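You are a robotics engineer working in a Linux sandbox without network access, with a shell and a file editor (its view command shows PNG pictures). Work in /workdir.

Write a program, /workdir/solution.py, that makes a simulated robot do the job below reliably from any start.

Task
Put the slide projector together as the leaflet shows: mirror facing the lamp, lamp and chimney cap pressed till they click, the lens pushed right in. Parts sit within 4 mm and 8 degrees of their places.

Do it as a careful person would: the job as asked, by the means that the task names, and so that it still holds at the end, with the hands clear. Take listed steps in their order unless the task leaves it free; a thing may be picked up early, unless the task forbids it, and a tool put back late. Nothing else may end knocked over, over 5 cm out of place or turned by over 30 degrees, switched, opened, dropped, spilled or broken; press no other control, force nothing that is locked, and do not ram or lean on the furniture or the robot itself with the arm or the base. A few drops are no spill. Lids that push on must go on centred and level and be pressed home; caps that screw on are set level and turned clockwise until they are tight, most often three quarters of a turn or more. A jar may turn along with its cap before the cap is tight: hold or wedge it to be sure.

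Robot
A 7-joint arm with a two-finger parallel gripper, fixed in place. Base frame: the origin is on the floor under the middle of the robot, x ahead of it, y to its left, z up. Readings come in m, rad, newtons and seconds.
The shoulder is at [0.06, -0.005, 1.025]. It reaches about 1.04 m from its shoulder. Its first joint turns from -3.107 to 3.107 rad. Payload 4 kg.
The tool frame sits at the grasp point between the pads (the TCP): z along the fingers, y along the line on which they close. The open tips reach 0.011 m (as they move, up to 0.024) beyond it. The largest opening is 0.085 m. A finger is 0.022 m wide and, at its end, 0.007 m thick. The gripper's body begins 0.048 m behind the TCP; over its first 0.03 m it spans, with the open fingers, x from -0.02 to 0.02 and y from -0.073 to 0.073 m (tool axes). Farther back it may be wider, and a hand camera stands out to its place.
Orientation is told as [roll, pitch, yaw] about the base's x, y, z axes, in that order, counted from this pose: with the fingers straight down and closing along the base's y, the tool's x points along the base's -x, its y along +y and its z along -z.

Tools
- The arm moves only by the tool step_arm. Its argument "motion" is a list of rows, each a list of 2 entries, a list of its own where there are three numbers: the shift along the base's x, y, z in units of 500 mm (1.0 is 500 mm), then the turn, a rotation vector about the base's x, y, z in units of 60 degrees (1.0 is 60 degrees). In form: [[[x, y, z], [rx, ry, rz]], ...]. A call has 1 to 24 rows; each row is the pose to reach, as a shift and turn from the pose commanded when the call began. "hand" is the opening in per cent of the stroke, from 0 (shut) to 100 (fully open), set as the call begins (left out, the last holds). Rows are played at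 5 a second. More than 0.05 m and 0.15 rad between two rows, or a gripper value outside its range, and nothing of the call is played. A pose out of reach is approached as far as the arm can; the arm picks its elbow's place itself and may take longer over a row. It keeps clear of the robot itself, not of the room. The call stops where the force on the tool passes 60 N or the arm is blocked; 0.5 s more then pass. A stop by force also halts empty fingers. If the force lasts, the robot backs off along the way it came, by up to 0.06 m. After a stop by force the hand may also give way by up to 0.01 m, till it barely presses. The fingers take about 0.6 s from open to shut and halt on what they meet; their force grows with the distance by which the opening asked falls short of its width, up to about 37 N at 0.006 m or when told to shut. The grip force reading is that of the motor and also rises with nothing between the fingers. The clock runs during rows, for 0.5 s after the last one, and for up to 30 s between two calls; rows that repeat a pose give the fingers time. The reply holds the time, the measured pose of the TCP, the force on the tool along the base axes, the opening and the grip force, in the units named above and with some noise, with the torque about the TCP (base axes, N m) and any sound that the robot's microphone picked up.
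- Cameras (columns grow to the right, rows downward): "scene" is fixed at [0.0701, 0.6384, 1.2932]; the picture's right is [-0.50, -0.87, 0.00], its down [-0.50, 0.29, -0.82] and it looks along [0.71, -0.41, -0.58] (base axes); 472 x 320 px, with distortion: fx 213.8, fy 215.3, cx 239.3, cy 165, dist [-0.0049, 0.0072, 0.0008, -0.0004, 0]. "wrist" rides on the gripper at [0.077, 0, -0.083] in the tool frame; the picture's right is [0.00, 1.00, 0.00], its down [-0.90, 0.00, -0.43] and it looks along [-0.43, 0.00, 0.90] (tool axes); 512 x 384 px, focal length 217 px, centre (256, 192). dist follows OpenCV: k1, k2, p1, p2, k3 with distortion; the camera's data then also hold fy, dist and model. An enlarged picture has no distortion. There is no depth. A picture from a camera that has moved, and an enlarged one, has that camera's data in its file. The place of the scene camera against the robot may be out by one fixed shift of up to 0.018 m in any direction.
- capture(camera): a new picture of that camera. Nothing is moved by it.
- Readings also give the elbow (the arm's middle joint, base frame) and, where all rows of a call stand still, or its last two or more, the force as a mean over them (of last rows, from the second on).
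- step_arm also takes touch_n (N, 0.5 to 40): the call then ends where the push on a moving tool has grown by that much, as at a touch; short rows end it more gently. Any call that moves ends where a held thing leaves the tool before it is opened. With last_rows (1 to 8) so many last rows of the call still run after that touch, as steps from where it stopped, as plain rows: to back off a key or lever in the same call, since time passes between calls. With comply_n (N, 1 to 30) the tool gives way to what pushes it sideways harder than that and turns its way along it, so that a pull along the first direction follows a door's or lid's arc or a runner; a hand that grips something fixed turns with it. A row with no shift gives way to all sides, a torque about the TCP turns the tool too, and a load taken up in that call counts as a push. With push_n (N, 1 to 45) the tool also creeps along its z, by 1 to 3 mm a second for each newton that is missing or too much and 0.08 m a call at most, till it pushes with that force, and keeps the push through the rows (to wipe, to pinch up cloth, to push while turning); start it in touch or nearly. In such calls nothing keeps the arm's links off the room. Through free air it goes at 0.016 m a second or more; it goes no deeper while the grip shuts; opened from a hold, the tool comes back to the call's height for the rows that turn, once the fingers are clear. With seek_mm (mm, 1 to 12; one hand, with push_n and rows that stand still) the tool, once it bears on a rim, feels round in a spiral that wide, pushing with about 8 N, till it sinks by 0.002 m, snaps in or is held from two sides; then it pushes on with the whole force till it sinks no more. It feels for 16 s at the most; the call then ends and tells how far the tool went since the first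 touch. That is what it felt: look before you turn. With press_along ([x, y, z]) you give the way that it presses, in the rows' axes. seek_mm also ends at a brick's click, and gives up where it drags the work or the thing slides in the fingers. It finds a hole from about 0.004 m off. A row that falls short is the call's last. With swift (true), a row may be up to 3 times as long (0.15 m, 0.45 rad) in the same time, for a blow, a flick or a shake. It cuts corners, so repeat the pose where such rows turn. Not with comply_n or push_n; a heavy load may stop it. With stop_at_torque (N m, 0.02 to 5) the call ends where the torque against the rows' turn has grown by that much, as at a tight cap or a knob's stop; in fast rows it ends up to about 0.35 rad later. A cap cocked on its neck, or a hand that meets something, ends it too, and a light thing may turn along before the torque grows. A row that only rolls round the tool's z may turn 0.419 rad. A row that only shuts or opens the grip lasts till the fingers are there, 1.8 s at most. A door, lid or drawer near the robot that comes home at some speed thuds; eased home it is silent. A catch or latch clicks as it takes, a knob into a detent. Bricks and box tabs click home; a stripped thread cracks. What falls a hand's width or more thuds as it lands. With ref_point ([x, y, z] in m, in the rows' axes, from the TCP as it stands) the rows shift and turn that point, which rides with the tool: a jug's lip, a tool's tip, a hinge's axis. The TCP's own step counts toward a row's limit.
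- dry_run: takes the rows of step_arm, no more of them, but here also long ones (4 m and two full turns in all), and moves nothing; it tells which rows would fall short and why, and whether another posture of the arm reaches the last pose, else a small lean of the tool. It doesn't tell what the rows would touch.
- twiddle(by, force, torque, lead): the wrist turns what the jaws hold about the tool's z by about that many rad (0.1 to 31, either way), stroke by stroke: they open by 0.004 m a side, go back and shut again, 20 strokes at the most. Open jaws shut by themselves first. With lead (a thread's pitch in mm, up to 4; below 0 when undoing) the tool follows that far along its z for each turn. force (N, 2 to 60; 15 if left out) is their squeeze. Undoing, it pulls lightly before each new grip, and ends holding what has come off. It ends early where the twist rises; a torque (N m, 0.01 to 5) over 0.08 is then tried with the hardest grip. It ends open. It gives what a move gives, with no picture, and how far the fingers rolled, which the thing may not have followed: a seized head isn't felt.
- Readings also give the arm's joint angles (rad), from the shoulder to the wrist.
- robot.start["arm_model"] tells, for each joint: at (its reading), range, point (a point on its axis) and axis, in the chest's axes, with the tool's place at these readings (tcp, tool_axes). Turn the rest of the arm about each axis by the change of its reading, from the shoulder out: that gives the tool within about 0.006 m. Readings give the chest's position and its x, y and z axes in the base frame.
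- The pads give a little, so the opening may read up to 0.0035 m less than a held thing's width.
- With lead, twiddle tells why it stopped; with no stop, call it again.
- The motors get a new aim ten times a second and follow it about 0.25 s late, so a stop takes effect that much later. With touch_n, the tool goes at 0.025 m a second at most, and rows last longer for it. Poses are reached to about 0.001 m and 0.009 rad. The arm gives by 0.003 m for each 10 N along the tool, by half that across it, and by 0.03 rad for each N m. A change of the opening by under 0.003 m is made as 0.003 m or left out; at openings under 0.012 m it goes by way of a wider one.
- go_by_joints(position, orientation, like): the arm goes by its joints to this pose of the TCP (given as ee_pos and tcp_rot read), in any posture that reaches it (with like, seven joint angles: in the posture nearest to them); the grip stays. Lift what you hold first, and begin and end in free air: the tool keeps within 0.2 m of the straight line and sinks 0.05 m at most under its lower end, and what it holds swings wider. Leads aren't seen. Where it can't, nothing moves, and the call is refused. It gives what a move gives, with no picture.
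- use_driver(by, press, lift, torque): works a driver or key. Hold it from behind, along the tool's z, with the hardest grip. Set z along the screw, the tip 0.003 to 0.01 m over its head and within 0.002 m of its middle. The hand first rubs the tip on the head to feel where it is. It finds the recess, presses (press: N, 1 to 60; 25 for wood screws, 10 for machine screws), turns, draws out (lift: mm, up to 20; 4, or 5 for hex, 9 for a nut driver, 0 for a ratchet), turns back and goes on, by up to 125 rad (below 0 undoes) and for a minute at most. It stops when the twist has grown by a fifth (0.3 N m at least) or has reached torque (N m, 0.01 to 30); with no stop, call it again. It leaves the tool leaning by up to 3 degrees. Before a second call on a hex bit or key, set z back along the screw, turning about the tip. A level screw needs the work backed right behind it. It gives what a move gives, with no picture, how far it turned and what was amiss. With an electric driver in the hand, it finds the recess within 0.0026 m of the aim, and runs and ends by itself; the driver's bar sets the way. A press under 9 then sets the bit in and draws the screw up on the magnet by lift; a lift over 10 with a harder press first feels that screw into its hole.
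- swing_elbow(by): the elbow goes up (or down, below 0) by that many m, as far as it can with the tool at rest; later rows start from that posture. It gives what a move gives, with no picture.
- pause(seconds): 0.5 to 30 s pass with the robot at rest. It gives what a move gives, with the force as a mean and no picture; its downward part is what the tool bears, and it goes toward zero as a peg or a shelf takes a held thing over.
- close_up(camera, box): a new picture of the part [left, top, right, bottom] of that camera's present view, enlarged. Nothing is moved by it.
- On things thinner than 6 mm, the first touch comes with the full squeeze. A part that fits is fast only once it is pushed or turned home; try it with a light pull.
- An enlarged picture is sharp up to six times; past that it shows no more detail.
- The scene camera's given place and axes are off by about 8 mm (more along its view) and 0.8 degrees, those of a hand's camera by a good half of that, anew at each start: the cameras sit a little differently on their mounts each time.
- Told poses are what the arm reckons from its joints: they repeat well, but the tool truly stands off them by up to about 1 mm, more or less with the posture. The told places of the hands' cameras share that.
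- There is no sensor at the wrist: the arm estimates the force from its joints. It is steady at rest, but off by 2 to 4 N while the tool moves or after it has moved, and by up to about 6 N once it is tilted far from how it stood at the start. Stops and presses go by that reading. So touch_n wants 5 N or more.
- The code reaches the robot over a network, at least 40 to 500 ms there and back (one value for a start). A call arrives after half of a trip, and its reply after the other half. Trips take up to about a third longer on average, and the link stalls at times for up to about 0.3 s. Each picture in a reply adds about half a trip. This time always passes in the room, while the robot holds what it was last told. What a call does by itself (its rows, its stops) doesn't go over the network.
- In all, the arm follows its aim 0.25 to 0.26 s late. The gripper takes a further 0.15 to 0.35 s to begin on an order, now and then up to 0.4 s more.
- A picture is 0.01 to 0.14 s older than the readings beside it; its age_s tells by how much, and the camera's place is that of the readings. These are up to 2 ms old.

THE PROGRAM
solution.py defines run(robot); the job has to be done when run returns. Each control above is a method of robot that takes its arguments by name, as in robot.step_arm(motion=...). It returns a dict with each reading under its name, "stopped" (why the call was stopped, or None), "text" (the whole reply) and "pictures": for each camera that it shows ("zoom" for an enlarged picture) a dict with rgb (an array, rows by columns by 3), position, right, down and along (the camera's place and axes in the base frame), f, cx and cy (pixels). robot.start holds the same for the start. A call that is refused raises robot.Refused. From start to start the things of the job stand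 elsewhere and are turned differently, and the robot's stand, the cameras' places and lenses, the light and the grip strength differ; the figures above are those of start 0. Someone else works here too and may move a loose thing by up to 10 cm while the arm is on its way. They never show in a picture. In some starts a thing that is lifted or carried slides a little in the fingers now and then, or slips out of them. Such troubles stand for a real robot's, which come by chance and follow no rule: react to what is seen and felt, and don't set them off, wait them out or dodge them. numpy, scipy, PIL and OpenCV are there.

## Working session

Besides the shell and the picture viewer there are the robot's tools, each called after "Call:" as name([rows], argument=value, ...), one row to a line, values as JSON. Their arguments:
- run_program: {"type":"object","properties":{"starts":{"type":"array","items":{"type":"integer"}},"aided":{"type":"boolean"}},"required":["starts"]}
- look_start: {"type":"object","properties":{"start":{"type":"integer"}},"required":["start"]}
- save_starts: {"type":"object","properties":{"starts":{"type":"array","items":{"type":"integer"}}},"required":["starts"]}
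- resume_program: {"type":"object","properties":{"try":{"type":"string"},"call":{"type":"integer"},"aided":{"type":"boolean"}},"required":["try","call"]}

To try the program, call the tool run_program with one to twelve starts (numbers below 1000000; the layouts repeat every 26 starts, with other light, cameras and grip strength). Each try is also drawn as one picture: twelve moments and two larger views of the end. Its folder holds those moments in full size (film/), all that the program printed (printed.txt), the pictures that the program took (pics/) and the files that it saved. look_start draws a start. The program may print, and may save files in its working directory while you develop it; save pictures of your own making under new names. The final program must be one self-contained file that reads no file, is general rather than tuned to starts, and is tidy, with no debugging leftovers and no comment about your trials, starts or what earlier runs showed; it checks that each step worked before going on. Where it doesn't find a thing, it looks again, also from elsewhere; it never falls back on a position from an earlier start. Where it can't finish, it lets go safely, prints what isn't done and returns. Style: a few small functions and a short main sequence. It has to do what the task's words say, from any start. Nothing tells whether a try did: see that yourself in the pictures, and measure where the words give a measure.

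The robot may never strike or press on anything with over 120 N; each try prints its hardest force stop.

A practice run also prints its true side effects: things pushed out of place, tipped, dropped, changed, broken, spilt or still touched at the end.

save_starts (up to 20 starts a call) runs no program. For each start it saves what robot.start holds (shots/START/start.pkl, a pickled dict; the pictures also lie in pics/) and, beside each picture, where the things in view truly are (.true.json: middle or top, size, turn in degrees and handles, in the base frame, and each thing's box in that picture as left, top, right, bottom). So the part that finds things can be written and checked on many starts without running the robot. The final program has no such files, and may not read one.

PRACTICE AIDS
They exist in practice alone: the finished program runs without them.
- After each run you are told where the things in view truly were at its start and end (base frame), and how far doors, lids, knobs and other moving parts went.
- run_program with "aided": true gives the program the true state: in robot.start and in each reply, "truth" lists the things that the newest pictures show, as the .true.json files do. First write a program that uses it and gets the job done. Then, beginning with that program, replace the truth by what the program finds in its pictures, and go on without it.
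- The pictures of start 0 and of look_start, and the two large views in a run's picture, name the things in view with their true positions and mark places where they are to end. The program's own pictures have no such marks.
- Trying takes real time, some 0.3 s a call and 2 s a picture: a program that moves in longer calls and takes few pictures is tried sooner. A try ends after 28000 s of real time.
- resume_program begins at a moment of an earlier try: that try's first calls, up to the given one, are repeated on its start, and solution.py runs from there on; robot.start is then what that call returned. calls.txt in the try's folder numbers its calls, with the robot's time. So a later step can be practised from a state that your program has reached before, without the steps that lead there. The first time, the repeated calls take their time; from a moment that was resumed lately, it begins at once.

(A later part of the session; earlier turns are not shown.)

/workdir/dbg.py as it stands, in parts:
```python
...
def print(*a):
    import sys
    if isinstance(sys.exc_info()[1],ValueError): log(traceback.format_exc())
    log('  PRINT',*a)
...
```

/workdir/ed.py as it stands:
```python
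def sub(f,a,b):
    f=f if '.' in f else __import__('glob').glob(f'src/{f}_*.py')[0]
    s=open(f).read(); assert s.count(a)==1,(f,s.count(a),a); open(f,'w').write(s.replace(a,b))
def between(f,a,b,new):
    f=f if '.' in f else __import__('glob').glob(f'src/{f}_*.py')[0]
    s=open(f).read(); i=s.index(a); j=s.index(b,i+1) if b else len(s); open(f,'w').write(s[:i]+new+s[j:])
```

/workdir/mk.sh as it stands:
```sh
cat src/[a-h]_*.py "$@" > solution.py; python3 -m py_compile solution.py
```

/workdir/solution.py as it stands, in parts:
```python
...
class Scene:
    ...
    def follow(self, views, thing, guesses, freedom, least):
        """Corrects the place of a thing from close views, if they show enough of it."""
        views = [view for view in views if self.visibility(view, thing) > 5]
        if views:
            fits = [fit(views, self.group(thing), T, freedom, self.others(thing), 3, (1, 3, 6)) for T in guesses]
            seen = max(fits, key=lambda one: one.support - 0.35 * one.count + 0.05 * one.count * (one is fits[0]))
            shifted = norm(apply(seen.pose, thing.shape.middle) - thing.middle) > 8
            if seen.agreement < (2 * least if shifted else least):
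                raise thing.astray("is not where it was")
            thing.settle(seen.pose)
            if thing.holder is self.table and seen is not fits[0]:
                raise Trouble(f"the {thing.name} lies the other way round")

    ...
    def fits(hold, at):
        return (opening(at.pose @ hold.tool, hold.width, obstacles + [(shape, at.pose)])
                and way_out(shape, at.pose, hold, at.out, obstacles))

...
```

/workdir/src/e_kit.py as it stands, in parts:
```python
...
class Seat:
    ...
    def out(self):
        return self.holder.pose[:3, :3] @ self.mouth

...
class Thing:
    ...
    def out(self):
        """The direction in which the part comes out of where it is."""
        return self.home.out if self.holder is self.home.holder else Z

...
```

```bash
cd /workdir && cat src/h_steps.py
```

```text
# ---------------------------------------------------------------- doing the work

ATTEMPTS, MOVES, ROUNDS = 8, 6, 3
STAGES = 5, 7, 8, 11  # after how many parts the work is looked over
NEAR_BOX, PAD_BOX = [96, 84, 416, 324], [128, 192, 384, 384]
LOOKOUTS = [(520, -270, 1230, 20), (640, -180, 1250, 32), (640, 180, 1250, 32), (520, 270, 1230, 20)]


class Builder:
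    """Looks at the table and handles the parts."""

    def __init__(self, robot):
        self.robot, self.arm, self.scene = robot, Arm(robot), Scene()
        self.camera = Camera(robot.start["pictures"]["wrist"], self.arm.pose)
        self.sample, self.taken_at, self.whim, self.pulls = None, None, 0, 0

    @property
    def held(self):
        return next((part for part in self.scene.parts if part.holder is self.arm), None)

    @property
    def load(self):
        """The bodies that move with the tool, in its frame."""
        held = [(self.held.shape, self.held.place)] if self.held else []
        return [(hand(round(self.arm.width)), np.eye(4))] + held

    def picture(self, box=None):
        if box:
            return self.robot.close_up(camera="wrist", box=box)["pictures"]["zoom"]
        return self.robot.capture(camera="wrist")["pictures"]["wrist"]

    def view(self, picture, held=()):
        """A picture with the gripper and these held bodies blanked out."""
        view = View(self.camera, picture)
        return view.without(solids_of(carried([(gripper(round(self.arm.width)), np.eye(4)), *held], view.tool)))

    def look(self, box=NEAR_BOX):
        view = self.view(self.picture(box))
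        self.arm.pose = view.tool
        return view

    def travel(self, goal):
        """Goes to a pose by a clear way, the last stretch gently."""
        *vias, goal = route(self.arm.aim, goal, self.load, self.scene.standing())
        if norm((goal - (vias or [self.arm.aim])[-1])[:3, 3]) > 120:
            vias.append(glide((vias or [self.arm.aim])[-1], goal, 10)[-8])
        if vias:
            self.arm.move(*vias)
        self.arm.move(goal, touch_n=14)

    def viewpoint(self, T, thing):
        """The first pose at or round T from which the thing shows well, or else the best."""
        scene, sights = self.scene, []
        view = self.sample.without(solids_of([(gripper(round(self.arm.width)), self.sample.tool)]))
        shifts = [0 * X] + [gap * side for gap in (50, 100, 160) for side in circle(8)]
        for yaw, shift in product((0, 50, -50, 100, -100), shifts):
            tool = nudge(T, np.r_[shift, yaw * DEG * Z])
            if not sights or (slack(tool) > 0.1 and clearance(carried(self.load, tool), scene.standing()) > 15):
                others = carried(self.load[1:], tool) + scene.standing(thing)
                sights.append((visibility(view.seen_from(tool), scene.group(thing), thing.pose, others), tool))
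                if sights[-1][0] > 0.15 * thing.shape.size:
                    break
        return max(sights, key=lambda sight: sight[0])[1]

    def fly(self, T):
        self.arm.move(*route(self.arm.aim, T, self.load, self.scene.standing()))

    def hover(self, T, thing):
        """Goes high over a pose, or to where the thing shows better, and looks round."""
        over = above(T, self.load, self.scene.standing())
        self.fly(self.viewpoint(over, thing.carriers[-2]) if thing else over)
        self.arm.raise_elbow()
        view = self.look(None)
        self.scene.watch(view)
        if thing:
            self.scene.track(view, thing)
        return view

    def survey(self):
        """Looks over the whole table from above; gives the views."""
        if not self.held:
            self.arm.grip(FULL_OPENING)
        pictures = []
        for *place, lean in LOOKOUTS:
            place = place + self.whim * RANDOM.uniform(-40, 40, 3)
            tool = facing(place, lean, 180) @ pose(-self.camera.told[:3, 3])
            if not pictures:
                self.arm.swing_to(tool)
            self.arm.move(tool)
            pictures.append(self.picture())
        self.camera.balance(pictures)
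        self.sample = View(self.camera, pictures[0])
        return [self.view(picture, self.load[1:]) for picture in pictures]

    def look_round(self, point, box=None):
        """Views of what is round a point, from three sides."""
        views, depth = [], max(apply(T, shape.corners)[:, 2].max() for shape, T in self.load)
        for yaw in (100, 180, 260):
            tools = [facing(point, lean, yaw) @ pose(-(130 + depth) * Z) for lean in (10, 20, 30, 40, 50)]
            tool = next((tool for tool in tools if slack(tool) > 0.15), None)
            if tool is not None:
                self.fly(above(tool, self.load, self.scene.standing()))
                views.append(self.view(self.picture(box), self.load[1:]))
        return views

    def take_stock(self, views):
        """Finds whatever has moved or is missing, looking closely where a part was last seen."""
        scene = self.scene
        scene.check(views)
        for thing in sorted(scene.things, key=lambda thing: -thing.shape.size):
            if not thing.holder:
                close = self.look_round((*thing.middle[:2], TABLE + 50)) if thing.fallen else []
                needed = thing is scene.base or any(thing in part.carriers for part in scene.parts)
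                if not scene.find(views + close, thing) and needed:
                    thing.scope += 500
                    raise Trouble(f"the {thing.name} is not in sight")

    def get_bearings(self):
        """Finds the camera's true place on the hand, and everything on the table."""
        scene, views = self.scene, self.survey()
        pad_view = View(self.camera, self.picture(PAD_BOX))
        find_pads(pad_view)
        scene.map_table(views)
        scene.find(views, scene.leaflet)
        if not scene.find(views, scene.base):
            raise Trouble("the base is not in sight")
        close = self.look_round(apply(scene.base.pose, DECK * Z), NEAR_BOX)
        scene.base.settle(calibrate(pad_view, views + close, scene.base.pose))
        for view in close:
            scene.track(view, scene.base)
        if scene.leaflet.holder:  # its printed columns look alike, so it may lie farther along its length
            T = scene.leaflet.pose
            scene.follow(views, scene.leaflet, [T], spread((1.2, 30, 0.02), (0.02, 0.02, 0.3), T), 0)
        self.take_stock(views)

    def best_move(self, part, start, seats, firm):
        """The easiest move of the part into one of the seats, from where it is or from another seat."""
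        homeward = seats[0].holder is part.home.holder
        grips = part.laden if part.laden and self.scene.group(part) is not part.shape else part.grips
        options = [hold for hold in holds(grips, firm) if hold.cost < WEAK or not (firm and homeward)]
        if start is self.held:
            start, options = None, [Hold(inv(part.place), self.arm.width, 0)]
        return choose(part.shape, options, start, seats, self.scene.standing(part), self.whim)

    def stopovers(self, part):
        """Seats in which the part can be put down to be taken anew: in its packing, on end, or flat on the table."""
        scene = self.scene
        if part.packing and part.packing.holder.holder:
            yield [part.packing] if part.tipped else part.packing.turns((0, 180))
        flat = [turn for turn in ANY_SIDE if steady(part.shape, turn)]
        flat = sorted(flat, key=lambda turn: -turn[2, :3] @ part.pose[2, :3])[:1 if part.settled else 2]
        for turns in part.stands, flat:
            yield [Seat(scene.table, pose(spot) @ turned(Z, yaw) @ resting(part.shape, turn))
                   for spot in scene.free_spots(part) for yaw in ROUND[::2] for turn in turns]

    def best_stopover(self, part, seats, firm):
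        """The easiest move to one of the seats, which are given with the cost of going on from them."""
        moves = [move._replace(cost=move.cost + onward + 3 * (move.hold.cost >= WEAK) * twist(part.pose, seat.pose))
                 for seat, onward in seats.items() if (move := self.best_move(part, part, [seat], firm))]
        return min(moves, key=lambda move: move.cost, default=None)

    def plan(self, part, firm):
        """The part's next move: home, or to a stopover from which it can get home, or at least to lie flat.

        Unless the plan has to be firm, the grip may be slight and a flat part may go in half turned.
        """
        goals = part.home.release.turns((0,) if firm and part.twins != ROUND else part.twins)
        if move := self.best_move(part, part, goals, firm):
            return move
        for seats in self.stopovers(part):
            useful = {seat: 2 * move.cost for seat in seats if (move := self.best_move(part, seat, goals, firm))}
            if move := self.best_stopover(part, useful, firm):
                return move
            goals += useful
        return None if firm or part.settled else self.best_stopover(part, dict.fromkeys(seats, 0), firm)

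    def grasp(self, thing, hold):
        """Closes the fingers on a thing with this hold."""
        arm, scene, up = self.arm, self.scene, approach(thing.pose @ hold.tool)

        def tool(gap):
            return pose(gap * up) @ thing.pose @ hold.tool

        self.hover(tool(30), thing)
        arm.grip(opening(tool(0), hold.width, scene.standing()) or openings(hold.width)[-1])
        self.travel(tool(30))
        scene.track(self.look(), thing)
        flat = thing.middle[2] < TABLE + 3  # then the fingertips have to brush the table
        arm.move(tool(22), tool(-2 * flat), touch_n=10)
        arm.grip(0)

    def let_go(self, *but):
        """Opens the fingers as far as there is room, and draws them off."""
        arm = self.arm
        arm.grip(opening(arm.pose, arm.width, self.scene.standing(*but)) or openings(arm.width)[-1])
        arm.move(pose(40 * approach(arm.pose)) @ arm.aim, stride=12)

    def pick(self, part, hold):
        """Takes the part with this hold and lifts it clear."""
        arm, scene = self.arm, self.scene
        self.grasp(part, hold)
        if abs(arm.width - hold.width) > 1.5 + 0.08 * hold.width:
            self.let_go(part)
            raise part.astray("is not between the fingers")
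        out, part.holder, part.place, self.taken_at = part.out, arm, inv(hold.tool), arm.aim
        gap = way_out(part.shape, part.pose, hold, out, scene.standing()) or 45
        arm.move(pose(gap * out) @ arm.aim, stride=8)

    def put_back(self):
        """Lowers whatever the fingers hold to where they took it, and lets go."""
        arm, part = self.arm, self.held
        self.travel(raised(self.taken_at, 70))
        arm.reach(self.taken_at, touch_n=6)
        part.lose()
        self.let_go()

    def check_hold(self, views, expected):
        """Sees how far the part has slipped in the fingers, by views that have different things behind it."""
        views, down = [view.seen_from(np.eye(4)) for view in views], -self.taken_at[2, :3]
        shape, lever, sag = self.held.shape, expected[:3, 3], pose(turn=np.arctan2(down[0], down[2]) * Y)
        slid = fit(views, shape, expected, spread((0.7, 0.3, 2.5), (0.5, 0.7, 0.5), sag, lever), widths=(1, 3))
        swung = fit(views, shape, expected, spread((4, 0.3, 4), (0.5, 8, 0.5), sag, lever), widths=(1, 2))
        seen = swung if swung.agreement > slid.agreement + 0.2 else slid
        if views[1:] and seen.agreement < 0.24:
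            self.put_back()
            raise Trouble("the part has turned in the fingers")
        self.held.place = seen.pose

    def put(self, part, seat):
        """Carries the held part to a seat, pushes it in and lets go."""
        arm, scene = self.arm, self.scene

        def tool(gap):
            return pose(gap * seat.out) @ seat.pose @ inv(part.place)

        holder = seat.holder if seat.depth else None
        gap = way_out(part.shape, seat.pose, Hold(inv(part.place), arm.width, 0), seat.out, scene.standing())
        if not gap:
            raise Trouble(f"the {part.name} has shifted in the fingers")
        gripped, views = part.place, [self.hover(tool(gap), holder)]
        self.check_hold(views, gripped)
        self.travel(tool(gap))
        views.append(self.look())
        self.check_hold(views, gripped)
        if holder:
            scene.track(views[-1], holder)
        arm.move(tool(seat.depth + 4), touch_n=8)
        self.insert(part, seat)
        proud = (part.pose - seat.pose)[:3, 3] @ seat.out if seat.depth else 0
        part.settle(pose(proud * seat.out) @ seat.pose, seat.holder)
        part.level = part.shape is not LENS or seat.depth > 0
        self.let_go(part)

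    def insert(self, part, seat):
        """Pushes the held part into the seat, feeling for the way in if it lands on the rim."""
        arm, out = self.arm, seat.out

        def gap():
            return (part.pose - seat.pose)[:3, 3] @ out

        def advance(force):
            arm.reach(pose(-(gap() + 2) * out) @ arm.aim, touch_n=force)

        def home():
            return arm.clicks > clicks or gap() < (-9 if part.clicks else 0.3)

        clicks, halfway = arm.clicks, max(seat.depth / 2, 3)
        inside = max(seat.depth - 4.5, halfway)
        advance(7)
        if not seat.depth:
            return
        if gap() > halfway and not part.tipped:
            advance(11)
        if gap() > inside:
            arm.push(-out, 10, rows=2, seek_mm=4)
            arm.ease(out)
        if gap() < inside and part.crown:
            arm.press(-out, 10 if part.tipped else min(part.force, 30), home)
        elif gap() < inside:
            advance(part.force)
        part.clicked = part.clicks and arm.clicks > clicks
        if not (part.clicked or -9 - seat.fall < gap() < halfway):
            arm.move(pose((seat.depth + 15 - gap()) * out) @ arm.aim, stride=8)
            raise Trouble(f"the {part.name} does not go in")
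        if seat.fall and gap() < -3:
            arm.move(pose(-gap() * out) @ arm.aim, stride=4)

    def hold_on(self, thing, grip):
        """The easiest hold with this grip on a thing that stays where it is."""
        options = holds((grip,))
        costs = strain(thing.pose @ [hold.tool for hold in options]) + [hold.cost for hold in options]
        for i in np.argsort(costs)[:np.isfinite(costs).sum()]:
            if opening(thing.pose @ options[i].tool, grip.width, self.scene.standing()):
                return options[i]
        raise Trouble(f"the fingers cannot get at the {thing.name}")

    def press(self, part):
        """Presses a part home with the shut fingertips."""
        arm, scene = self.arm, self.scene
        hold = self.hold_on(part, Grip(tuple(part.crown + 3 * Z), 0, 0, ROUND))
        arm.grip(0)
        self.travel(raised(part.pose @ hold.tool, 20))
        scene.track(self.look(), part.holder)
        arm.move(raised(part.pose @ hold.tool, 8))
        arm.reach(raised(arm.aim, -35), touch_n=6)
        clicks, home = arm.clicks, apply(part.home.pose, part.crown)[2]

        def proud():
            return apply(arm.pose, gripper(0).corners)[:, 2].min() - home

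        arm.press(-Z, part.force, lambda: arm.clicks > clicks if part.clicks else proud() < 1)
        part.clicked |= arm.clicks > clicks
        part.settle(raised(part.pose, proud() - part.misfit[1]))
        arm.move(raised(arm.aim, 40), stride=12)
        if not part.entered:
            raise part.astray("is not under the fingers")
        self.inspect(part)

    def far_off(self, part, pulls):
        """Whether the part's home is near the end of the reach, and the base may be drawn in once more."""
        return not self.held and self.pulls < pulls and norm((part.home.pose[:3, 3] - SHOULDER)[:2]) > 680

    def draw_base_nearer(self):
        """Slides the base a little towards the robot by its standard."""
        arm, base = self.arm, self.scene.base
        self.pulls += 1
        self.grasp(base, self.hold_on(base, Grip((108, 0, 76), 51.2, 8, ACROSS)))
        place = inv(arm.pose) @ base.pose
        arm.move(pose(-26 * turned(Z, azimuth(base.pose[:3, 3]))[:3, 0]) @ arm.aim, stride=4)
        base.settle(pose((arm.pose @ place - base.pose)[:3, 3] * (1, 1, 0)) @ base.pose)
        self.let_go(base)
        self.hover(arm.aim, base)

    def inspect(self, part):
        """Sees how a part sits in its home, from more sides if it seems not to be right in."""
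        scene, views = self.scene, [self.look()]
        scene.track(views[0], part.holder)
        guesses = part.sittings
        freedom = spread((0.7, 0.7, 1.5), 1.5, guesses[0])
        scene.follow(views, part, guesses, freedom, 0.1)
        if not part.clicked and np.any(np.abs(part.misfit) > (2, 2.5, 4)):
            scene.follow(views + self.look_round(part.middle, NEAR_BOX), part, guesses, freedom, 0.1)

    def advance(self, part):
        """Takes a part a step nearer to its home."""
        if self.arm.bent_back and not self.held:
            self.rise()
            self.arm.swing_to(facing(self.arm.aim[:3, 3], 0, 180))
        move = self.plan(part, True) or (not self.far_off(part, 2) and self.plan(part, False))
        if not move and self.far_off(part, 5 if self.whim else 2):
            return self.draw_base_nearer()
        if not move and self.held:
            self.put_back()
        if not move:
            raise part.astray("cannot be brought home from where it is")
        if not self.held:
            self.pick(part, move.hold)
        self.put(part, move.seat)
        if move.seat.holder is part.home.holder:
            self.inspect(part)
            if not (part.entered or part.tipped and part.at_home):
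                raise part.astray("sits askew")

    def install(self, part):
        """Brings one part home."""
        for _ in range(MOVES):
            if not part.entered:
                self.advance(part)
        if part.entered and not part.seated:
            (self.press if part.crown else self.advance)(part)
        if not part.seated:
            raise Trouble(f"the {part.name} is not right home")
        part.place = part.nearest_home.place

    def rise(self):
        """Takes the hand up and out of the work."""
        arm, obstacles = self.arm, self.scene.standing()
        try:
            over = above(arm.aim, self.load, obstacles, 40) if obstacles else arm.aim
        except Trouble:
            over = raised(arm.aim, 100)
        arm.reach(over)
        arm.move(drawn_in(raised(arm.aim, SHOULDER[2] + 30 - arm.aim[2, 3]), 0))

    def recover(self, attempt):
        """Looks afresh at what the hand holds and where everything is, in time with a new grip and a wider search."""
        if self.held:
            self.arm.grip(0)
            if self.arm.width < 1.5:
                self.held.lose()
            elif attempt % 3 == 0:
                self.put_back()
        for part in self.scene.parts:
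            if part.lost and attempt > 2:
                part.scope += 1500
        self.rise()
        if self.scene.top is not None:
            probes.cache_clear()
            self.take_stock(self.survey())

    def persist(self, step, *args):
        """Does a step, and after a trouble looks round and tries it again in another way."""
        for attempt in range(ATTEMPTS):
            self.whim = min(0.3 * max(attempt - 1, 0), 1)
            try:
                if attempt:
                    self.recover(attempt)
                return step(*args)
            except (Trouble, ValueError, self.robot.Refused) as trouble:
                print(f"Trouble: {trouble}")
        raise Trouble("it failed too often")

    def look_over(self):
        """Checks from three sides that what has been put in is still there, and right home."""
        scene, views = self.scene, self.look_round(apply(self.scene.base.pose, DECK * Z))
        self.take_stock(views)
        for part in scene.parts:
            if part.holder is part.home.holder:
                guesses = part.sittings
                scene.follow(views, part, guesses, spread((0.5, 0.5, 1.2), 0.8, guesses[0]), 0)

    def assemble(self, parts):
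        """Puts in those of the parts that are not home, till a look over the work finds that all are."""
        for _ in range(ROUNDS):
            for part in parts:
                if not part.seated:
                    self.persist(self.install, part)
            self.persist(self.look_over)
            if all(part.seated for part in parts):
                break

    def stand_clear(self):
        """Empties the hand, if need be, and takes it away from the work."""
        for step in [self.put_back] * bool(self.held) + [self.rise]:
            with suppress(Trouble, self.robot.Refused):
                step()


def run(robot):
    builder = Builder(robot)
    parts = builder.scene.parts
    with suppress(Trouble):
        builder.persist(builder.get_bearings)
        for count in STAGES:
            builder.assemble(parts[:count])
    builder.stand_clear()
    left = ", ".join(part.name for part in parts if not part.seated)
    print(f"Not in place: {left}." if left else "The projector is put together.")
```

```bash
cd /workdir && cat > e42.py <<'EOF'
from ed import *
sub('f', """            seen = max(fits, key=lambda one: one.support - 0.35 * one.count + 0.05 * one.count * (one is fits[0]))
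""", """            toll = 0.1 if thing.holder is self.table else 0.35  # on each edge that should show
            seen = max(fits, key=lambda one: one.support - (toll - 0.05 * (one is fits[0])) * one.count)
""")
EOF
python3 e42.py && awk 'length>120' src/*.py; sh mk.sh && cp solution.py final_v3.py && tail -15 solution.py && grep -n "Fit\b\|support" src/c_vision.py
```

```text
        for step in [self.put_back] * bool(self.held) + [self.rise]:
            with suppress(Trouble, self.robot.Refused):
                step()


def run(robot):
    builder = Builder(robot)
    parts = builder.scene.parts
    with suppress(Trouble):
        builder.persist(builder.get_bearings)
        for count in STAGES:
            builder.assemble(parts[:count])
    builder.stand_clear()
    left = ", ".join(part.name for part in parts if not part.seated)
    print(f"Not in place: {left}." if left else "The projector is put together.")
217:class Fit(namedtuple("Fit", "pose support count")):
222:        return self.support / (self.count + 5)
233:    return Fit(T, agreement.sum(), len(agreement))
257:        return (one.support - 0.2 * one.count) / (found[0].count + 20) - 0.06 * np.log1p(distance ** 2 / 4)
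287:    return seen.support / (seen.count + 25) * resemblance(views, shape, seen.pose[None])[0] ** 0.5
```

Call:
run_program(starts=[220,221,222,223,224,225,226,227,228,229])

```text
start 220: the program ran to its end; ended at 652 s after 265 calls; force stops 0; side effects: none; picture: runs/062_start220/film.png
truly, at the start (base frame, m): projector base middle [0.57, -0.029, 0.782], turned -56.0 degrees; lamp mirror middle [0.482, 0.277, 0.779], turned -86.0 degrees; condenser lens middle [0.48, 0.315, 0.779], turned -86.0 degrees; heat filter middle [0.487, 0.201, 0.779], turned -86.0 degrees; condenser lens middle [0.484, 0.239, 0.779], turned -86.0 degrees; lamp hood middle [0.722, 0.288, 0.785], turned 125.0 degrees; slide carrier middle [0.516, -0.248, 0.773], turned -107.0 degrees; mountain slide middle [0.513, -0.294, 0.769], turned -107.0 degrees; mountain slide middle [0.502, -0.331, 0.769], turned -107.0 degrees; projection lens middle [0.484, -0.385, 0.781], turned -107.0 degrees; projector lamp middle [0.587, 0.318, 0.753], turned 13.0 degrees; chimney cap middle [0.684, -0.234, 0.751], turned 123.0 degrees; optics block middle [0.484, 0.243, 0.75], turned -86.0 degrees
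truly, at the end (base frame, m): projector base middle [0.57, -0.029, 0.782], turned -56.0 degrees; lamp hood middle [0.55, 0.001, 0.809], turned -56.0 degrees; slide carrier middle [0.582, -0.101, 0.777], turned -56.0 degrees; mountain slide middle [0.607, -0.083, 0.794], turned -56.0 degrees; mountain slide middle [0.557, -0.119, 0.794], turned -56.0 degrees; projection lens middle [0.635, -0.123, 0.793], turned -56.0 degrees; chimney cap middle [0.534, 0.025, 0.858], turned -27.0 degrees; optics block middle [0.484, 0.243, 0.75], turned -86.0 degrees; slide block middle [0.504, -0.322, 0.754], turned -107.0 degrees
The projector is put together.

start 221: the program ran to its end; ended at 623 s after 249 calls; force stops 0; side effects: none; picture: runs/062_start221/film.png
truly, at the start (base frame, m): projector base middle [0.585, 0.061, 0.782], turned -92.0 degrees; lamp mirror middle [0.462, 0.38, 0.779], turned -88.0 degrees; condenser lens middle [0.461, 0.418, 0.779], turned -88.0 degrees; heat filter middle [0.465, 0.304, 0.779], turned -88.0 degrees; condenser lens middle [0.464, 0.342, 0.779], turned -88.0 degrees; lamp hood middle [0.763, 0.326, 0.785], turned -112.0 degrees; slide carrier middle [0.507, -0.249, 0.773], turned -84.0 degrees; mountain slide middle [0.523, -0.293, 0.769], turned -84.0 degrees; mountain slide middle [0.527, -0.331, 0.769], turned -84.0 degrees; projection lens middle [0.533, -0.388, 0.781], turned -84.0 degrees; projector lamp middle [0.617, 0.228, 0.753], turned -83.0 degrees; chimney cap middle [0.51, -0.132, 0.751], turned 87.0 degrees; slide block middle [0.526, -0.322, 0.754], turned -84.0 degrees; projector leaflet middle [0.864, -0.02, 0.873], turned -91.0 degrees
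truly, at the end (base frame, m): projector base middle [0.584, 0.061, 0.782], turned -92.0 degrees; heat filter middle [0.585, 0.063, 0.784], turned -92.0 degrees; condenser lens middle [0.583, 0.035, 0.784], turned -92.0 degrees; lamp hood middle [0.585, 0.097, 0.809], turned -92.0 degrees; slide carrier middle [0.551, -0.004, 0.777], turned -92.0 degrees; mountain slide middle [0.582, -0.005, 0.794], turned -92.0 degrees; mountain slide middle [0.52, -0.003, 0.794], turned -92.0 degrees; projection lens middle [0.581, -0.053, 0.793], turned -92.0 degrees; chimney cap middle [0.586, 0.127, 0.858], turned -94.0 degrees; projector leaflet middle [0.864, -0.02, 0.873], turned -91.0 degrees; optics block middle [0.463, 0.346, 0.75], turned -88.0 degrees
The projector is put together.

start 222: the program ran to its end; ended at 910 s after 346 calls; force stops 0; side effects: none; picture: runs/062_start222/film.png
truly, at the start (base frame, m): projector base middle [0.566, 0.15, 0.782], turned -33.0 degrees; lamp mirror middle [0.536, 0.445, 0.779], turned -98.0 degrees; condenser lens middle [0.541, 0.483, 0.779], turned -98.0 degrees; heat filter middle [0.526, 0.37, 0.779], turned -98.0 degrees; condenser lens middle [0.531, 0.407, 0.779], turned -98.0 degrees; lamp hood middle [0.785, 0.461, 0.785], turned -77.0 degrees; slide carrier middle [0.565, -0.186, 0.773], turned -104.0 degrees; mountain slide middle [0.564, -0.232, 0.769], turned -104.0 degrees; mountain slide middle [0.555, -0.269, 0.769], turned -104.0 degrees; projection lens middle [0.541, -0.325, 0.781], turned -104.0 degrees; projector lamp middle [0.422, 0.351, 0.753], turned -134.0 degrees; chimney cap middle [0.506, -0.017, 0.751], turned 97.0 degrees; optics block middle [0.531, 0.411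, 0.75], turned -98.0 degrees
truly, at the end (base frame, m): projector base middle [0.566, 0.15, 0.782], turned -33.0 degrees; heat filter middle [0.565, 0.151, 0.784], turned -33.0 degrees; condenser lens middle [0.589, 0.136, 0.784], turned -33.0 degrees; lamp hood middle [0.536, 0.17, 0.809], turned -33.0 degrees; slide carrier middle [0.604, 0.088, 0.777], turned -33.0 degrees; mountain slide middle [0.621, 0.114, 0.794], turned -33.0 degrees; mountain slide middle [0.587, 0.062, 0.794], turned -33.0 degrees; projection lens middle [0.662, 0.088, 0.793], turned -33.0 degrees; chimney cap middle [0.511, 0.186, 0.858], turned -38.0 degrees; optics block middle [0.532, 0.411, 0.75], turned -98.0 degrees
Trouble: the arm stopped: stopped in row 5: the held thing left the tool; the commanded pose is now the measured one
Trouble: the arm stopped: stopped in row 10: the held thing left the tool; the commanded pose is now the measured one
Trouble: the arm stopped: stopped in row 6: the held thing left the tool; the commanded pose is now the measured one
The projector is put together.

start 223: the program ran to its end; ended at 635 s after 258 calls; force stops 0; side effects: none; picture: runs/062_start223/film.png
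truly, at the start (base frame, m): projector base middle [0.484, -0.002, 0.782], turned -87.0 degrees; lamp mirror middle [0.5, 0.342, 0.779], turned -113.0 degrees; condenser lens middle [0.515, 0.377, 0.779], turned -113.0 degrees; heat filter middle [0.47, 0.272, 0.779], turned -113.0 degrees; condenser lens middle [0.485, 0.307, 0.779], turned -113.0 degrees; lamp hood middle [0.711, 0.152, 0.785], turned -6.0 degrees; slide carrier middle [0.489, -0.29, 0.773], turned -77.0 degrees; mountain slide middle [0.51, -0.332, 0.769], turned -77.0 degrees; mountain slide middle [0.519, -0.369, 0.769], turned -77.0 degrees; projection lens middle [0.532, -0.424, 0.781], turned -77.0 degrees; projector lamp middle [0.508, 0.169, 0.753], turned 76.0 degrees; chimney cap middle [0.73, -0.252, 0.751], turned -24.0 degrees; slide block middle [0.517, -0.36, 0.754], turned -77.0 degrees
truly, at the end (base frame, m): projector base middle [0.485, -0.002, 0.782], turned -87.0 degrees; heat filter middle [0.485, 0.001, 0.784], turned -86.0 degrees; condenser lens middle [0.486, -0.028, 0.784], turned -87.0 degrees; lamp hood middle [0.483, 0.035, 0.809], turned -86.0 degrees; slide carrier middle [0.458, -0.069, 0.777], turned -87.0 degrees; mountain slide middle [0.489, -0.068, 0.794], turned -87.0 degrees; mountain slide middle [0.427, -0.071, 0.794], turned -86.0 degrees; projection lens middle [0.491, -0.115, 0.793], turned -87.0 degrees; chimney cap middle [0.481, 0.065, 0.858], turned 170.0 degrees; optics block middle [0.486, 0.31, 0.75], turned -113.0 degrees
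The projector is put together.

start 224: the program ran to its end; ended at 572 s after 262 calls; force stops 0; side effects: none; picture: runs/062_start224/film.png
truly, at the start (base frame, m): projector base middle [0.608, 0.042, 0.782], turned 31.0 degrees; lamp mirror middle [0.504, 0.348, 0.779], turned -75.0 degrees; condenser lens middle [0.494, 0.385, 0.779], turned -75.0 degrees; heat filter middle [0.523, 0.275, 0.779], turned -75.0 degrees; condenser lens middle [0.513, 0.311, 0.779], turned -75.0 degrees; lamp hood middle [0.773, 0.326, 0.785], turned 162.0 degrees; slide carrier middle [0.703, -0.277, 0.773], turned -112.0 degrees; mountain slide middle [0.696, -0.323, 0.769], turned -112.0 degrees; mountain slide middle [0.682, -0.358, 0.769], turned -112.0 degrees; projection lens middle [0.66, -0.412, 0.781], turned -112.0 degrees; projector lamp middle [0.637, 0.268, 0.753], turned 162.0 degrees; chimney cap middle [0.782, -0.138, 0.751], turned 33.0 degrees; optics block middle [0.512, 0.315, 0.75], turned -75.0 degrees
truly, at the end (base frame, m): projector base middle [0.608, 0.042, 0.782], turned 31.0 degrees; lamp hood middle [0.577, 0.022, 0.809], turned 31.0 degrees; slide carrier middle [0.681, 0.048, 0.777], turned 31.0 degrees; mountain slide middle [0.665, 0.074, 0.794], turned 31.0 degrees; mountain slide middle [0.696, 0.022, 0.794], turned 31.0 degrees; projection lens middle [0.707, 0.1, 0.793], turned 31.0 degrees; chimney cap middle [0.551, 0.007, 0.858], turned -89.0 degrees; optics block middle [0.512, 0.315, 0.75], turned -75.0 degrees
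The projector is put together.

start 225: the program ran to its end; ended at 794 s after 344 calls; force stops 0; side effects: none; picture: runs/062_start225/film.png
truly, at the start (base frame, m): projector base middle [0.668, 0.073, 0.782], turned -13.0 degrees; lamp mirror middle [0.563, 0.426, 0.779], turned -89.0 degrees; condenser lens middle [0.562, 0.464, 0.779], turned -89.0 degrees; heat filter middle [0.564, 0.35, 0.779], turned -89.0 degrees; condenser lens middle [0.563, 0.388, 0.779], turned -89.0 degrees; lamp hood middle [0.829, 0.434, 0.785], turned 62.0 degrees; slide carrier middle [0.494, -0.097, 0.773], turned -94.0 degrees; mountain slide middle [0.502, -0.143, 0.769], turned -94.0 degrees; mountain slide middle [0.5, -0.181, 0.769], turned -94.0 degrees; projection lens middle [0.496, -0.238, 0.781], turned -94.0 degrees; projector lamp middle [0.474, 0.257, 0.753], turned -25.0 degrees; chimney cap middle [0.689, -0.089, 0.751], turned -100.0 degrees; optics block middle [0.563, 0.392, 0.75], turned -89.0 degrees
truly, at the end (base frame, m): projector base middle [0.668, 0.073, 0.782], turned -13.0 degrees; lamp hood middle [0.633, 0.081, 0.809], turned -13.0 degrees; slide carrier middle [0.726, 0.028, 0.777], turned -13.0 degrees; mountain slide middle [0.733, 0.058, 0.794], turned -13.0 degrees; mountain slide middle [0.719, -0.002, 0.794], turned -13.0 degrees; projection lens middle [0.781, 0.047, 0.793], turned -13.0 degrees; chimney cap middle [0.605, 0.088, 0.858], turned -75.0 degrees; slide block middle [0.501, -0.171, 0.754], turned -94.0 degrees
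Trouble: the arm stopped: stopped in row 8: the held thing left the tool; the commanded pose is now the measured one
The projector is put together.

start 226: the program ran to its end; ended at 739 s after 320 calls; force stops 0; side effects: none; picture: runs/062_start226/film.png
truly, at the start (base frame, m): projector base middle [0.624, 0.085, 0.782], turned 128.0 degrees; lamp mirror middle [0.661, 0.392, 0.779], turned -84.0 degrees; condenser lens middle [0.657, 0.43, 0.779], turned -84.0 degrees; heat filter middle [0.669, 0.317, 0.779], turned -84.0 degrees; condenser lens middle [0.665, 0.355, 0.779], turned -84.0 degrees; lamp hood middle [0.953, 0.366, 0.785], turned -22.0 degrees; slide carrier middle [0.569, -0.112, 0.773], turned -93.0 degrees; mountain slide middle [0.578, -0.158, 0.769], turned -93.0 degrees; mountain slide middle [0.576, -0.196, 0.769], turned -93.0 degrees; projection lens middle [0.573, -0.254, 0.781], turned -93.0 degrees; projector lamp middle [0.564, 0.275, 0.753], turned -48.0 degrees; chimney cap middle [0.799, 0.053, 0.751], turned 170.0 degrees; optics block middle [0.665, 0.359, 0.75], turned -84.0 degrees
truly, at the end (base frame, m): projector base middle [0.623, 0.085, 0.782], turned 128.0 degrees; heat filter middle [0.626, 0.083, 0.784], turned 127.0 degrees; condenser lens middle [0.608, 0.106, 0.784], turned 128.0 degrees; lamp hood middle [0.646, 0.056, 0.809], turned 128.0 degrees; slide carrier middle [0.608, 0.156, 0.777], turned 128.0 degrees; mountain slide middle [0.584, 0.137, 0.794], turned 128.0 degrees; mountain slide middle [0.633, 0.175, 0.794], turned 128.0 degrees; projection lens middle [0.554, 0.176, 0.793], turned 128.0 degrees; chimney cap middle [0.664, 0.032, 0.858], turned 121.0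 degrees; slide block middle [0.576, -0.188, 0.754], turned -92.0 degrees
The projector is put together.

start 227: the program ran to its end; ended at 719 s after 283 calls; force stops 0; side effects: none; picture: runs/062_start227/film.png
truly, at the start (base frame, m): projector base middle [0.674, 0.064, 0.782], turned -61.0 degrees; lamp mirror middle [0.534, 0.36, 0.779], turned -92.0 degrees; condenser lens middle [0.535, 0.398, 0.779], turned -92.0 degrees; heat filter middle [0.532, 0.284, 0.779], turned -92.0 degrees; condenser lens middle [0.533, 0.322, 0.779], turned -92.0 degrees; lamp hood middle [0.883, 0.309, 0.785], turned 172.0 degrees; slide carrier middle [0.593, -0.169, 0.773], turned -69.0 degrees; mountain slide middle [0.62, -0.208, 0.769], turned -69.0 degrees; mountain slide middle [0.633, -0.243, 0.769], turned -69.0 degrees; projection lens middle [0.654, -0.297, 0.781], turned -69.0 degrees; projector lamp middle [0.703, 0.283, 0.752], turned -157.0 degrees; chimney cap middle [0.826, -0.119, 0.751], turned 95.0 degrees; optics block middle [0.533, 0.326, 0.75], turned -92.0 degrees
truly, at the end (base frame, m): projector base middle [0.674, 0.064, 0.782], turned -61.0 degrees; heat filter middle [0.674, 0.066, 0.784], turned -61.0 degrees; condenser lens middle [0.687, 0.042, 0.784], turned -61.0 degrees; lamp hood middle [0.657, 0.096, 0.809], turned -61.0 degrees; slide carrier middle [0.678, -0.009, 0.777], turned -61.0 degrees; mountain slide middle [0.705, 0.006, 0.794], turned -61.0 degrees; mountain slide middle [0.65, -0.024, 0.794], turned -61.0 degrees; projection lens middle [0.729, -0.036, 0.793], turned -61.0 degrees; chimney cap middle [0.643, 0.122, 0.858], turned 158.0 degrees; optics block middle [0.533, 0.326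, 0.75], turned -92.0 degrees
Trouble: the front condenser does not go in
The projector is put together.

start 228: the program ran to its end; ended at 783 s after 294 calls; force stops 0; side effects: none; picture: runs/062_start228/film.png
truly, at the start (base frame, m): projector base middle [0.509, -0.006, 0.782], turned 73.0 degrees; lamp mirror middle [0.462, 0.407, 0.779], turned -65.0 degrees; condenser lens middle [0.446, 0.442, 0.779], turned -65.0 degrees; heat filter middle [0.494, 0.338, 0.779], turned -65.0 degrees; condenser lens middle [0.478, 0.373, 0.779], turned -65.0 degrees; lamp hood middle [0.688, 0.267, 0.785], turned -117.0 degrees; slide carrier middle [0.608, -0.268, 0.773], turned -101.0 degrees; mountain slide middle [0.609, -0.314, 0.769], turned -101.0 degrees; mountain slide middle [0.602, -0.352, 0.769], turned -101.0 degrees; projection lens middle [0.591, -0.408, 0.781], turned -101.0 degrees; projector lamp middle [0.477, 0.198, 0.753], turned -157.0 degrees; chimney cap middle [0.656, -0.054, 0.751], turned -15.0 degrees; slide block middle [0.604, -0.343, 0.754], turned -101.0 degrees
truly, at the end (base frame, m): projector base middle [0.509, -0.006, 0.782], turned 73.0 degrees; heat filter middle [0.509, -0.007, 0.784], turned 73.0 degrees; condenser lens middle [0.516, 0.02, 0.784], turned 73.0 degrees; lamp hood middle [0.498, -0.04, 0.809], turned 73.0 degrees; slide carrier middle [0.558, 0.048, 0.777], turned 73.0 degrees; mountain slide middle [0.529, 0.057, 0.794], turned 73.0 degrees; mountain slide middle [0.588, 0.039, 0.794], turned 73.0 degrees; projection lens middle [0.542, 0.103, 0.793], turned 73.0 degrees; chimney cap middle [0.49, -0.068, 0.858], turned -47.0 degrees
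The projector is put together.

start 229: the program ran to its end; ended at 625 s after 281 calls; force stops 0; side effects: none; picture: runs/062_start229/film.png
truly, at the start (base frame, m): projector base middle [0.616, 0.111, 0.782], turned 127.0 degrees; lamp mirror middle [0.539, 0.406, 0.779], turned -99.0 degrees; condenser lens middle [0.545, 0.444, 0.779], turned -99.0 degrees; heat filter middle [0.528, 0.331, 0.779], turned -99.0 degrees; condenser lens middle [0.534, 0.369, 0.779], turned -99.0 degrees; lamp hood middle [0.811, 0.243, 0.785], turned 87.0 degrees; slide carrier middle [0.5, -0.129, 0.773], turned -74.0 degrees; mountain slide middle [0.524, -0.169, 0.769], turned -74.0 degrees; mountain slide middle [0.534, -0.206, 0.769], turned -74.0 degrees; projection lens middle [0.551, -0.261, 0.781], turned -74.0 degrees; projector lamp middle [0.636, 0.396, 0.753], turned -61.0 degrees; chimney cap middle [0.779, -0.13, 0.751], turned 91.0 degrees; slide block middle [0.532, -0.198, 0.754], turned -74.0 degrees
truly, at the end (base frame, m): projector base middle [0.616, 0.111, 0.782], turned 127.0 degrees; heat filter middle [0.618, 0.11, 0.784], turned 127.0 degrees; condenser lens middle [0.601, 0.132, 0.784], turned 127.0 degrees; lamp hood middle [0.638, 0.082, 0.809], turned 127.0 degrees; slide carrier middle [0.601, 0.183, 0.777], turned 127.0 degrees; mountain slide middle [0.577, 0.165, 0.794], turned 127.0 degrees; mountain slide middle [0.626, 0.202, 0.794], turned 127.0 degrees; projection lens middle [0.547, 0.202, 0.793], turned 127.0 degrees; chimney cap middle [0.656, 0.058, 0.858], turned 31.0 degrees; optics block middle [0.535, 0.373, 0.75], turned -99.0 degrees; slide block middle [0.532, -0.198, 0.754], turned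 -73.0 degrees
The projector is put together.
```

```bash
cd /workdir && ls runs/062_start222 runs/062_start222/film && cat > chk.py <<'EOF'
import numpy as np
E = {
220:((.57,-.029,-56),dict(hood=(.55,.001,.809,-56),carrier=(.582,-.101,.777,-56),s1=(.607,-.083,.794,-56),s2=(.557,-.119,.794,-56),lens=(.635,-.123,.793,-56),cap=(.534,.025,.858,None))),
221:((.584,.061,-92),dict(hood=(.585,.097,.809,-92),carrier=(.551,-.004,.777,-92),s1=(.582,-.005,.794,-92),s2=(.52,-.003,.794,-92),lens=(.581,-.053,.793,-92),cap=(.586,.127,.858,None))),
222:((.566,.15,-33),dict(hood=(.536,.17,.809,-33),carrier=(.604,.088,.777,-33),s1=(.621,.114,.794,-33),s2=(.587,.062,.794,-33),lens=(.662,.088,.793,-33),cap=(.511,.186,.858,None))),
223:((.485,-.002,-87),dict(hood=(.483,.035,.809,-86),carrier=(.458,-.069,.777,-87),s1=(.489,-.068,.794,-87),s2=(.427,-.071,.794,-86),lens=(.491,-.115,.793,-87),cap=(.481,.065,.858,None))),
224:((.608,.042,31),dict(hood=(.577,.022,.809,31),carrier=(.681,.048,.777,31),s1=(.665,.074,.794,31),s2=(.696,.022,.794,31),lens=(.707,.1,.793,31),cap=(.551,.007,.858,None))),
225:((.668,.073,-13),dict(hood=(.633,.081,.809,-13),carrier=(.726,.028,.777,-13),s1=(.733,.058,.794,-13),s2=(.719,-.002,.794,-13),lens=(.781,.047,.793,-13),cap=(.605,.088,.858,None))),
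226:((.623,.085,128),dict(hood=(.646,.056,.809,128),carrier=(.608,.156,.777,128),s1=(.584,.137,.794,128),s2=(.633,.175,.794,128),lens=(.554,.176,.793,128),cap=(.664,.032,.858,None))),
227:((.674,.064,-61),dict(hood=(.657,.096,.809,-61),carrier=(.678,-.009,.777,-61),s1=(.705,.006,.794,-61),s2=(.65,-.024,.794,-61),lens=(.729,-.036,.793,-61),cap=(.643,.122,.858,None))),
228:((.509,-.006,73),dict(hood=(.498,-.04,.809,73),carrier=(.558,.048,.777,73),s1=(.529,.057,.794,73),s2=(.588,.039,.794,73),lens=(.542,.103,.793,73),cap=(.49,-.068,.858,None))),
229:((.616,.111,127),dict(hood=(.638,.082,.809,127),carrier=(.601,.183,.777,127),s1=(.577,.165,.794,127),s2=(.626,.202,.794,127),lens=(.547,.202,.793,127),cap=(.656,.058,.858,None))),
}
W=dict(hood=(-36.5,0,809),carrier=(66,-31,777),s1=(66,0,794),s2=(66,-62,794),lens=(113.8,0,793),cap=(-66.1,0,858))
for s,((x,y,a),P) in E.items():
    c,n=np.cos(np.radians(a)),np.sin(np.radians(a)); out=[]
    for k,(px,py,pz,pa) in P.items():
        d=np.array([c*(px-x)+n*(py-y),-n*(px-x)+c*(py-y),pz])*1000-W[k]
        out.append(f"{k} {np.linalg.norm(d):.1f}mm"+("" if pa is None else f"/{pa-a}°"))
    print(s,*out,sep='  ')
EOF
python3 chk.py; for s in 222 225 227; do echo == $s; cat runs/062_start$s/printed.txt | head; done; cat cm.py | head -30
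```

```text
runs/062_start222:
calls.txt
film
film.png
pics
printed.txt
solution.py

runs/062_start222/film:
00_0s.png
01_37s.png
02_101s.png
03_127s.png
04_161s.png
05_207s.png
06_277s.png
07_348s.png
08_441s.png
09_548s.png
10_737s.png
11_910s.png
220  hood 0.5mm/0°  carrier 0.8mm/0°  s1 0.7mm/0°  s2 1.6mm/0°  lens 1.4mm/0°  cap 1.3mm
221  hood 0.6mm/0°  carrier 0.3mm/0°  s1 0.3mm/0°  s2 0.3mm/0°  lens 1.0mm/0°  cap 0.3mm
222  hood 0.6mm/0°  carrier 0.5mm/0°  s1 0.4mm/0°  s2 0.6mm/0°  lens 0.6mm/0°  cap 0.4mm
223  hood 0.6mm/1°  carrier 0.7mm/0°  s1 0.6mm/0°  s2 0.5mm/1°  lens 0.6mm/0°  cap 1.1mm
224  hood 1.2mm/0°  carrier 1.5mm/0°  s1 2.0mm/0°  s2 1.0mm/0°  lens 1.6mm/0°  cap 1.0mm
225  hood 0.6mm/0°  carrier 0.7mm/0°  s1 0.7mm/0°  s2 0.7mm/0°  lens 2.2mm/0°  cap 1.4mm
226  hood 0.6mm/0°  carrier 1.2mm/0°  s1 1.6mm/0°  s2 1.8mm/0°  lens 1.7mm/0°  cap 1.0mm
227  hood 0.7mm/0°  carrier 0.9mm/0°  s1 1.0mm/0°  s2 1.8mm/0°  lens 0.5mm/0°  cap 1.1mm
228  hood 1.0mm/0°  carrier 0.1mm/0°  s1 0.7mm/0°  s2 0.4mm/0°  lens 0.3mm/0°  cap 1.3mm
229  hood 0.2mm/0°  carrier 0.6mm/0°  s1 1.5mm/0°  s2 1.0mm/0°  lens 0.5mm/0°  cap 0.3mm
== 222
Trouble: the arm stopped: stopped in row 5: the held thing left the tool; the commanded pose is now the measured one
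Trouble: the arm stopped: stopped in row 10: the held thing left the tool; the commanded pose is now the measured one
Trouble: the arm stopped: stopped in row 6: the held thing left the tool; the commanded pose is now the measured one
The projector is put together.
== 225
Trouble: the arm stopped: stopped in row 8: the held thing left the tool; the commanded pose is now the measured one
The projector is put together.
== 227
Trouble: the front condenser does not go in
The projector is put together.
# very compact per-part log: python3 cm.py RUNGLOB [part]
import sys,glob,re
for f in sorted(glob.glob(f'runs/{sys.argv[1]}*/log.txt')):
    out=[]; o=''; ins=False; lows=[]
    for l in open(f):
        l=l.strip(); w=l.split()
        if not w: continue
        if l.startswith('=='): out.append(o); o=' '.join(x[:4] for x in l.split('(')[0][3:].split())+':'
        elif w[0]=='fit':
            v=[float(x) for x in re.findall(r'-?\d+\.\d*',l)[1:7]]; m=max(map(abs,v[:3])); a=max(map(abs,v[3:])); n=l.split(']')[1].split()
            if (float(w[1])<0.3 or m>3.5 or a>3.5) and not (n[1]=='lamp' and float(w[1])>0.25 and a<4): o+=f' {n[1][:4]}{w[1][1:]}({m:.0f},{a:.0f}°)'
        elif w[0] in('press','pinch','draw_base_nearer'): o+=' |'+w[0][:5]; ins=True; last=w[0]
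        elif w[0] in('pick','put','inspect'): last=w[0]; ins=False
        elif w[0]=='hold':
            a,b=[[float(x) for x in g.split()] for g in re.findall(r'\[([^]]*)\]',l)[:2]]
            if max(map(abs,a))>3 or max(map(abs,b))>2.5: o+=f'<slid{a}err{b}>'.replace(' ','')
        elif w[0]=='insert': o+=' '; ins=True
        elif w[0]=='/insert': ins=False
        elif w[0]=='plan' and 'base' not in l and 'hood' not in l[18:] and 'carrier' not in l[20:]: o+=' PLAN'+('-' if 'None' in l else '>')
        elif w[0][0]=='#' and w[1]!='pic':
            if ins and 'seek' in l: o+='S'
            elif ins and 'push_n' in l: o+=re.search(r'push_n=(\d)',l).group(1).replace('6','')
            m=re.search(r'heard: (\w+)',l)
            if m: o+='*' if m.group(1)=='snap' else '*'+m.group(1)
        elif w[0]=='INSTALLED':
            v=[float(x) for x in re.findall(r'-?\d+\.\d*',l)[:3]]
            if v[0]>1.5 or abs(v[1])>1.5 or v[2]>2.5: o+=str(v).replace(' ','')
        elif w[0]=='!!': o+=' !!'+l[11:].replace('the arm stopped: stopped in row','row').replace('the force on the tool changed','touch;').split(';')[0][:45]+'!!'
        elif w[0]=='find' and ('False' in l or float(re.search(r'(True|False) (\S+)',l).group(2))<0.2): o+=' f:'+''.join(x[:4] for x in w[1:3] if not x.isdigit())+('+' if 'True' in l else '-')+re.search(r'(True|False) (\S+)',l).group(2)[1:]
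        elif 'Error' in l: o+=' '+l
```

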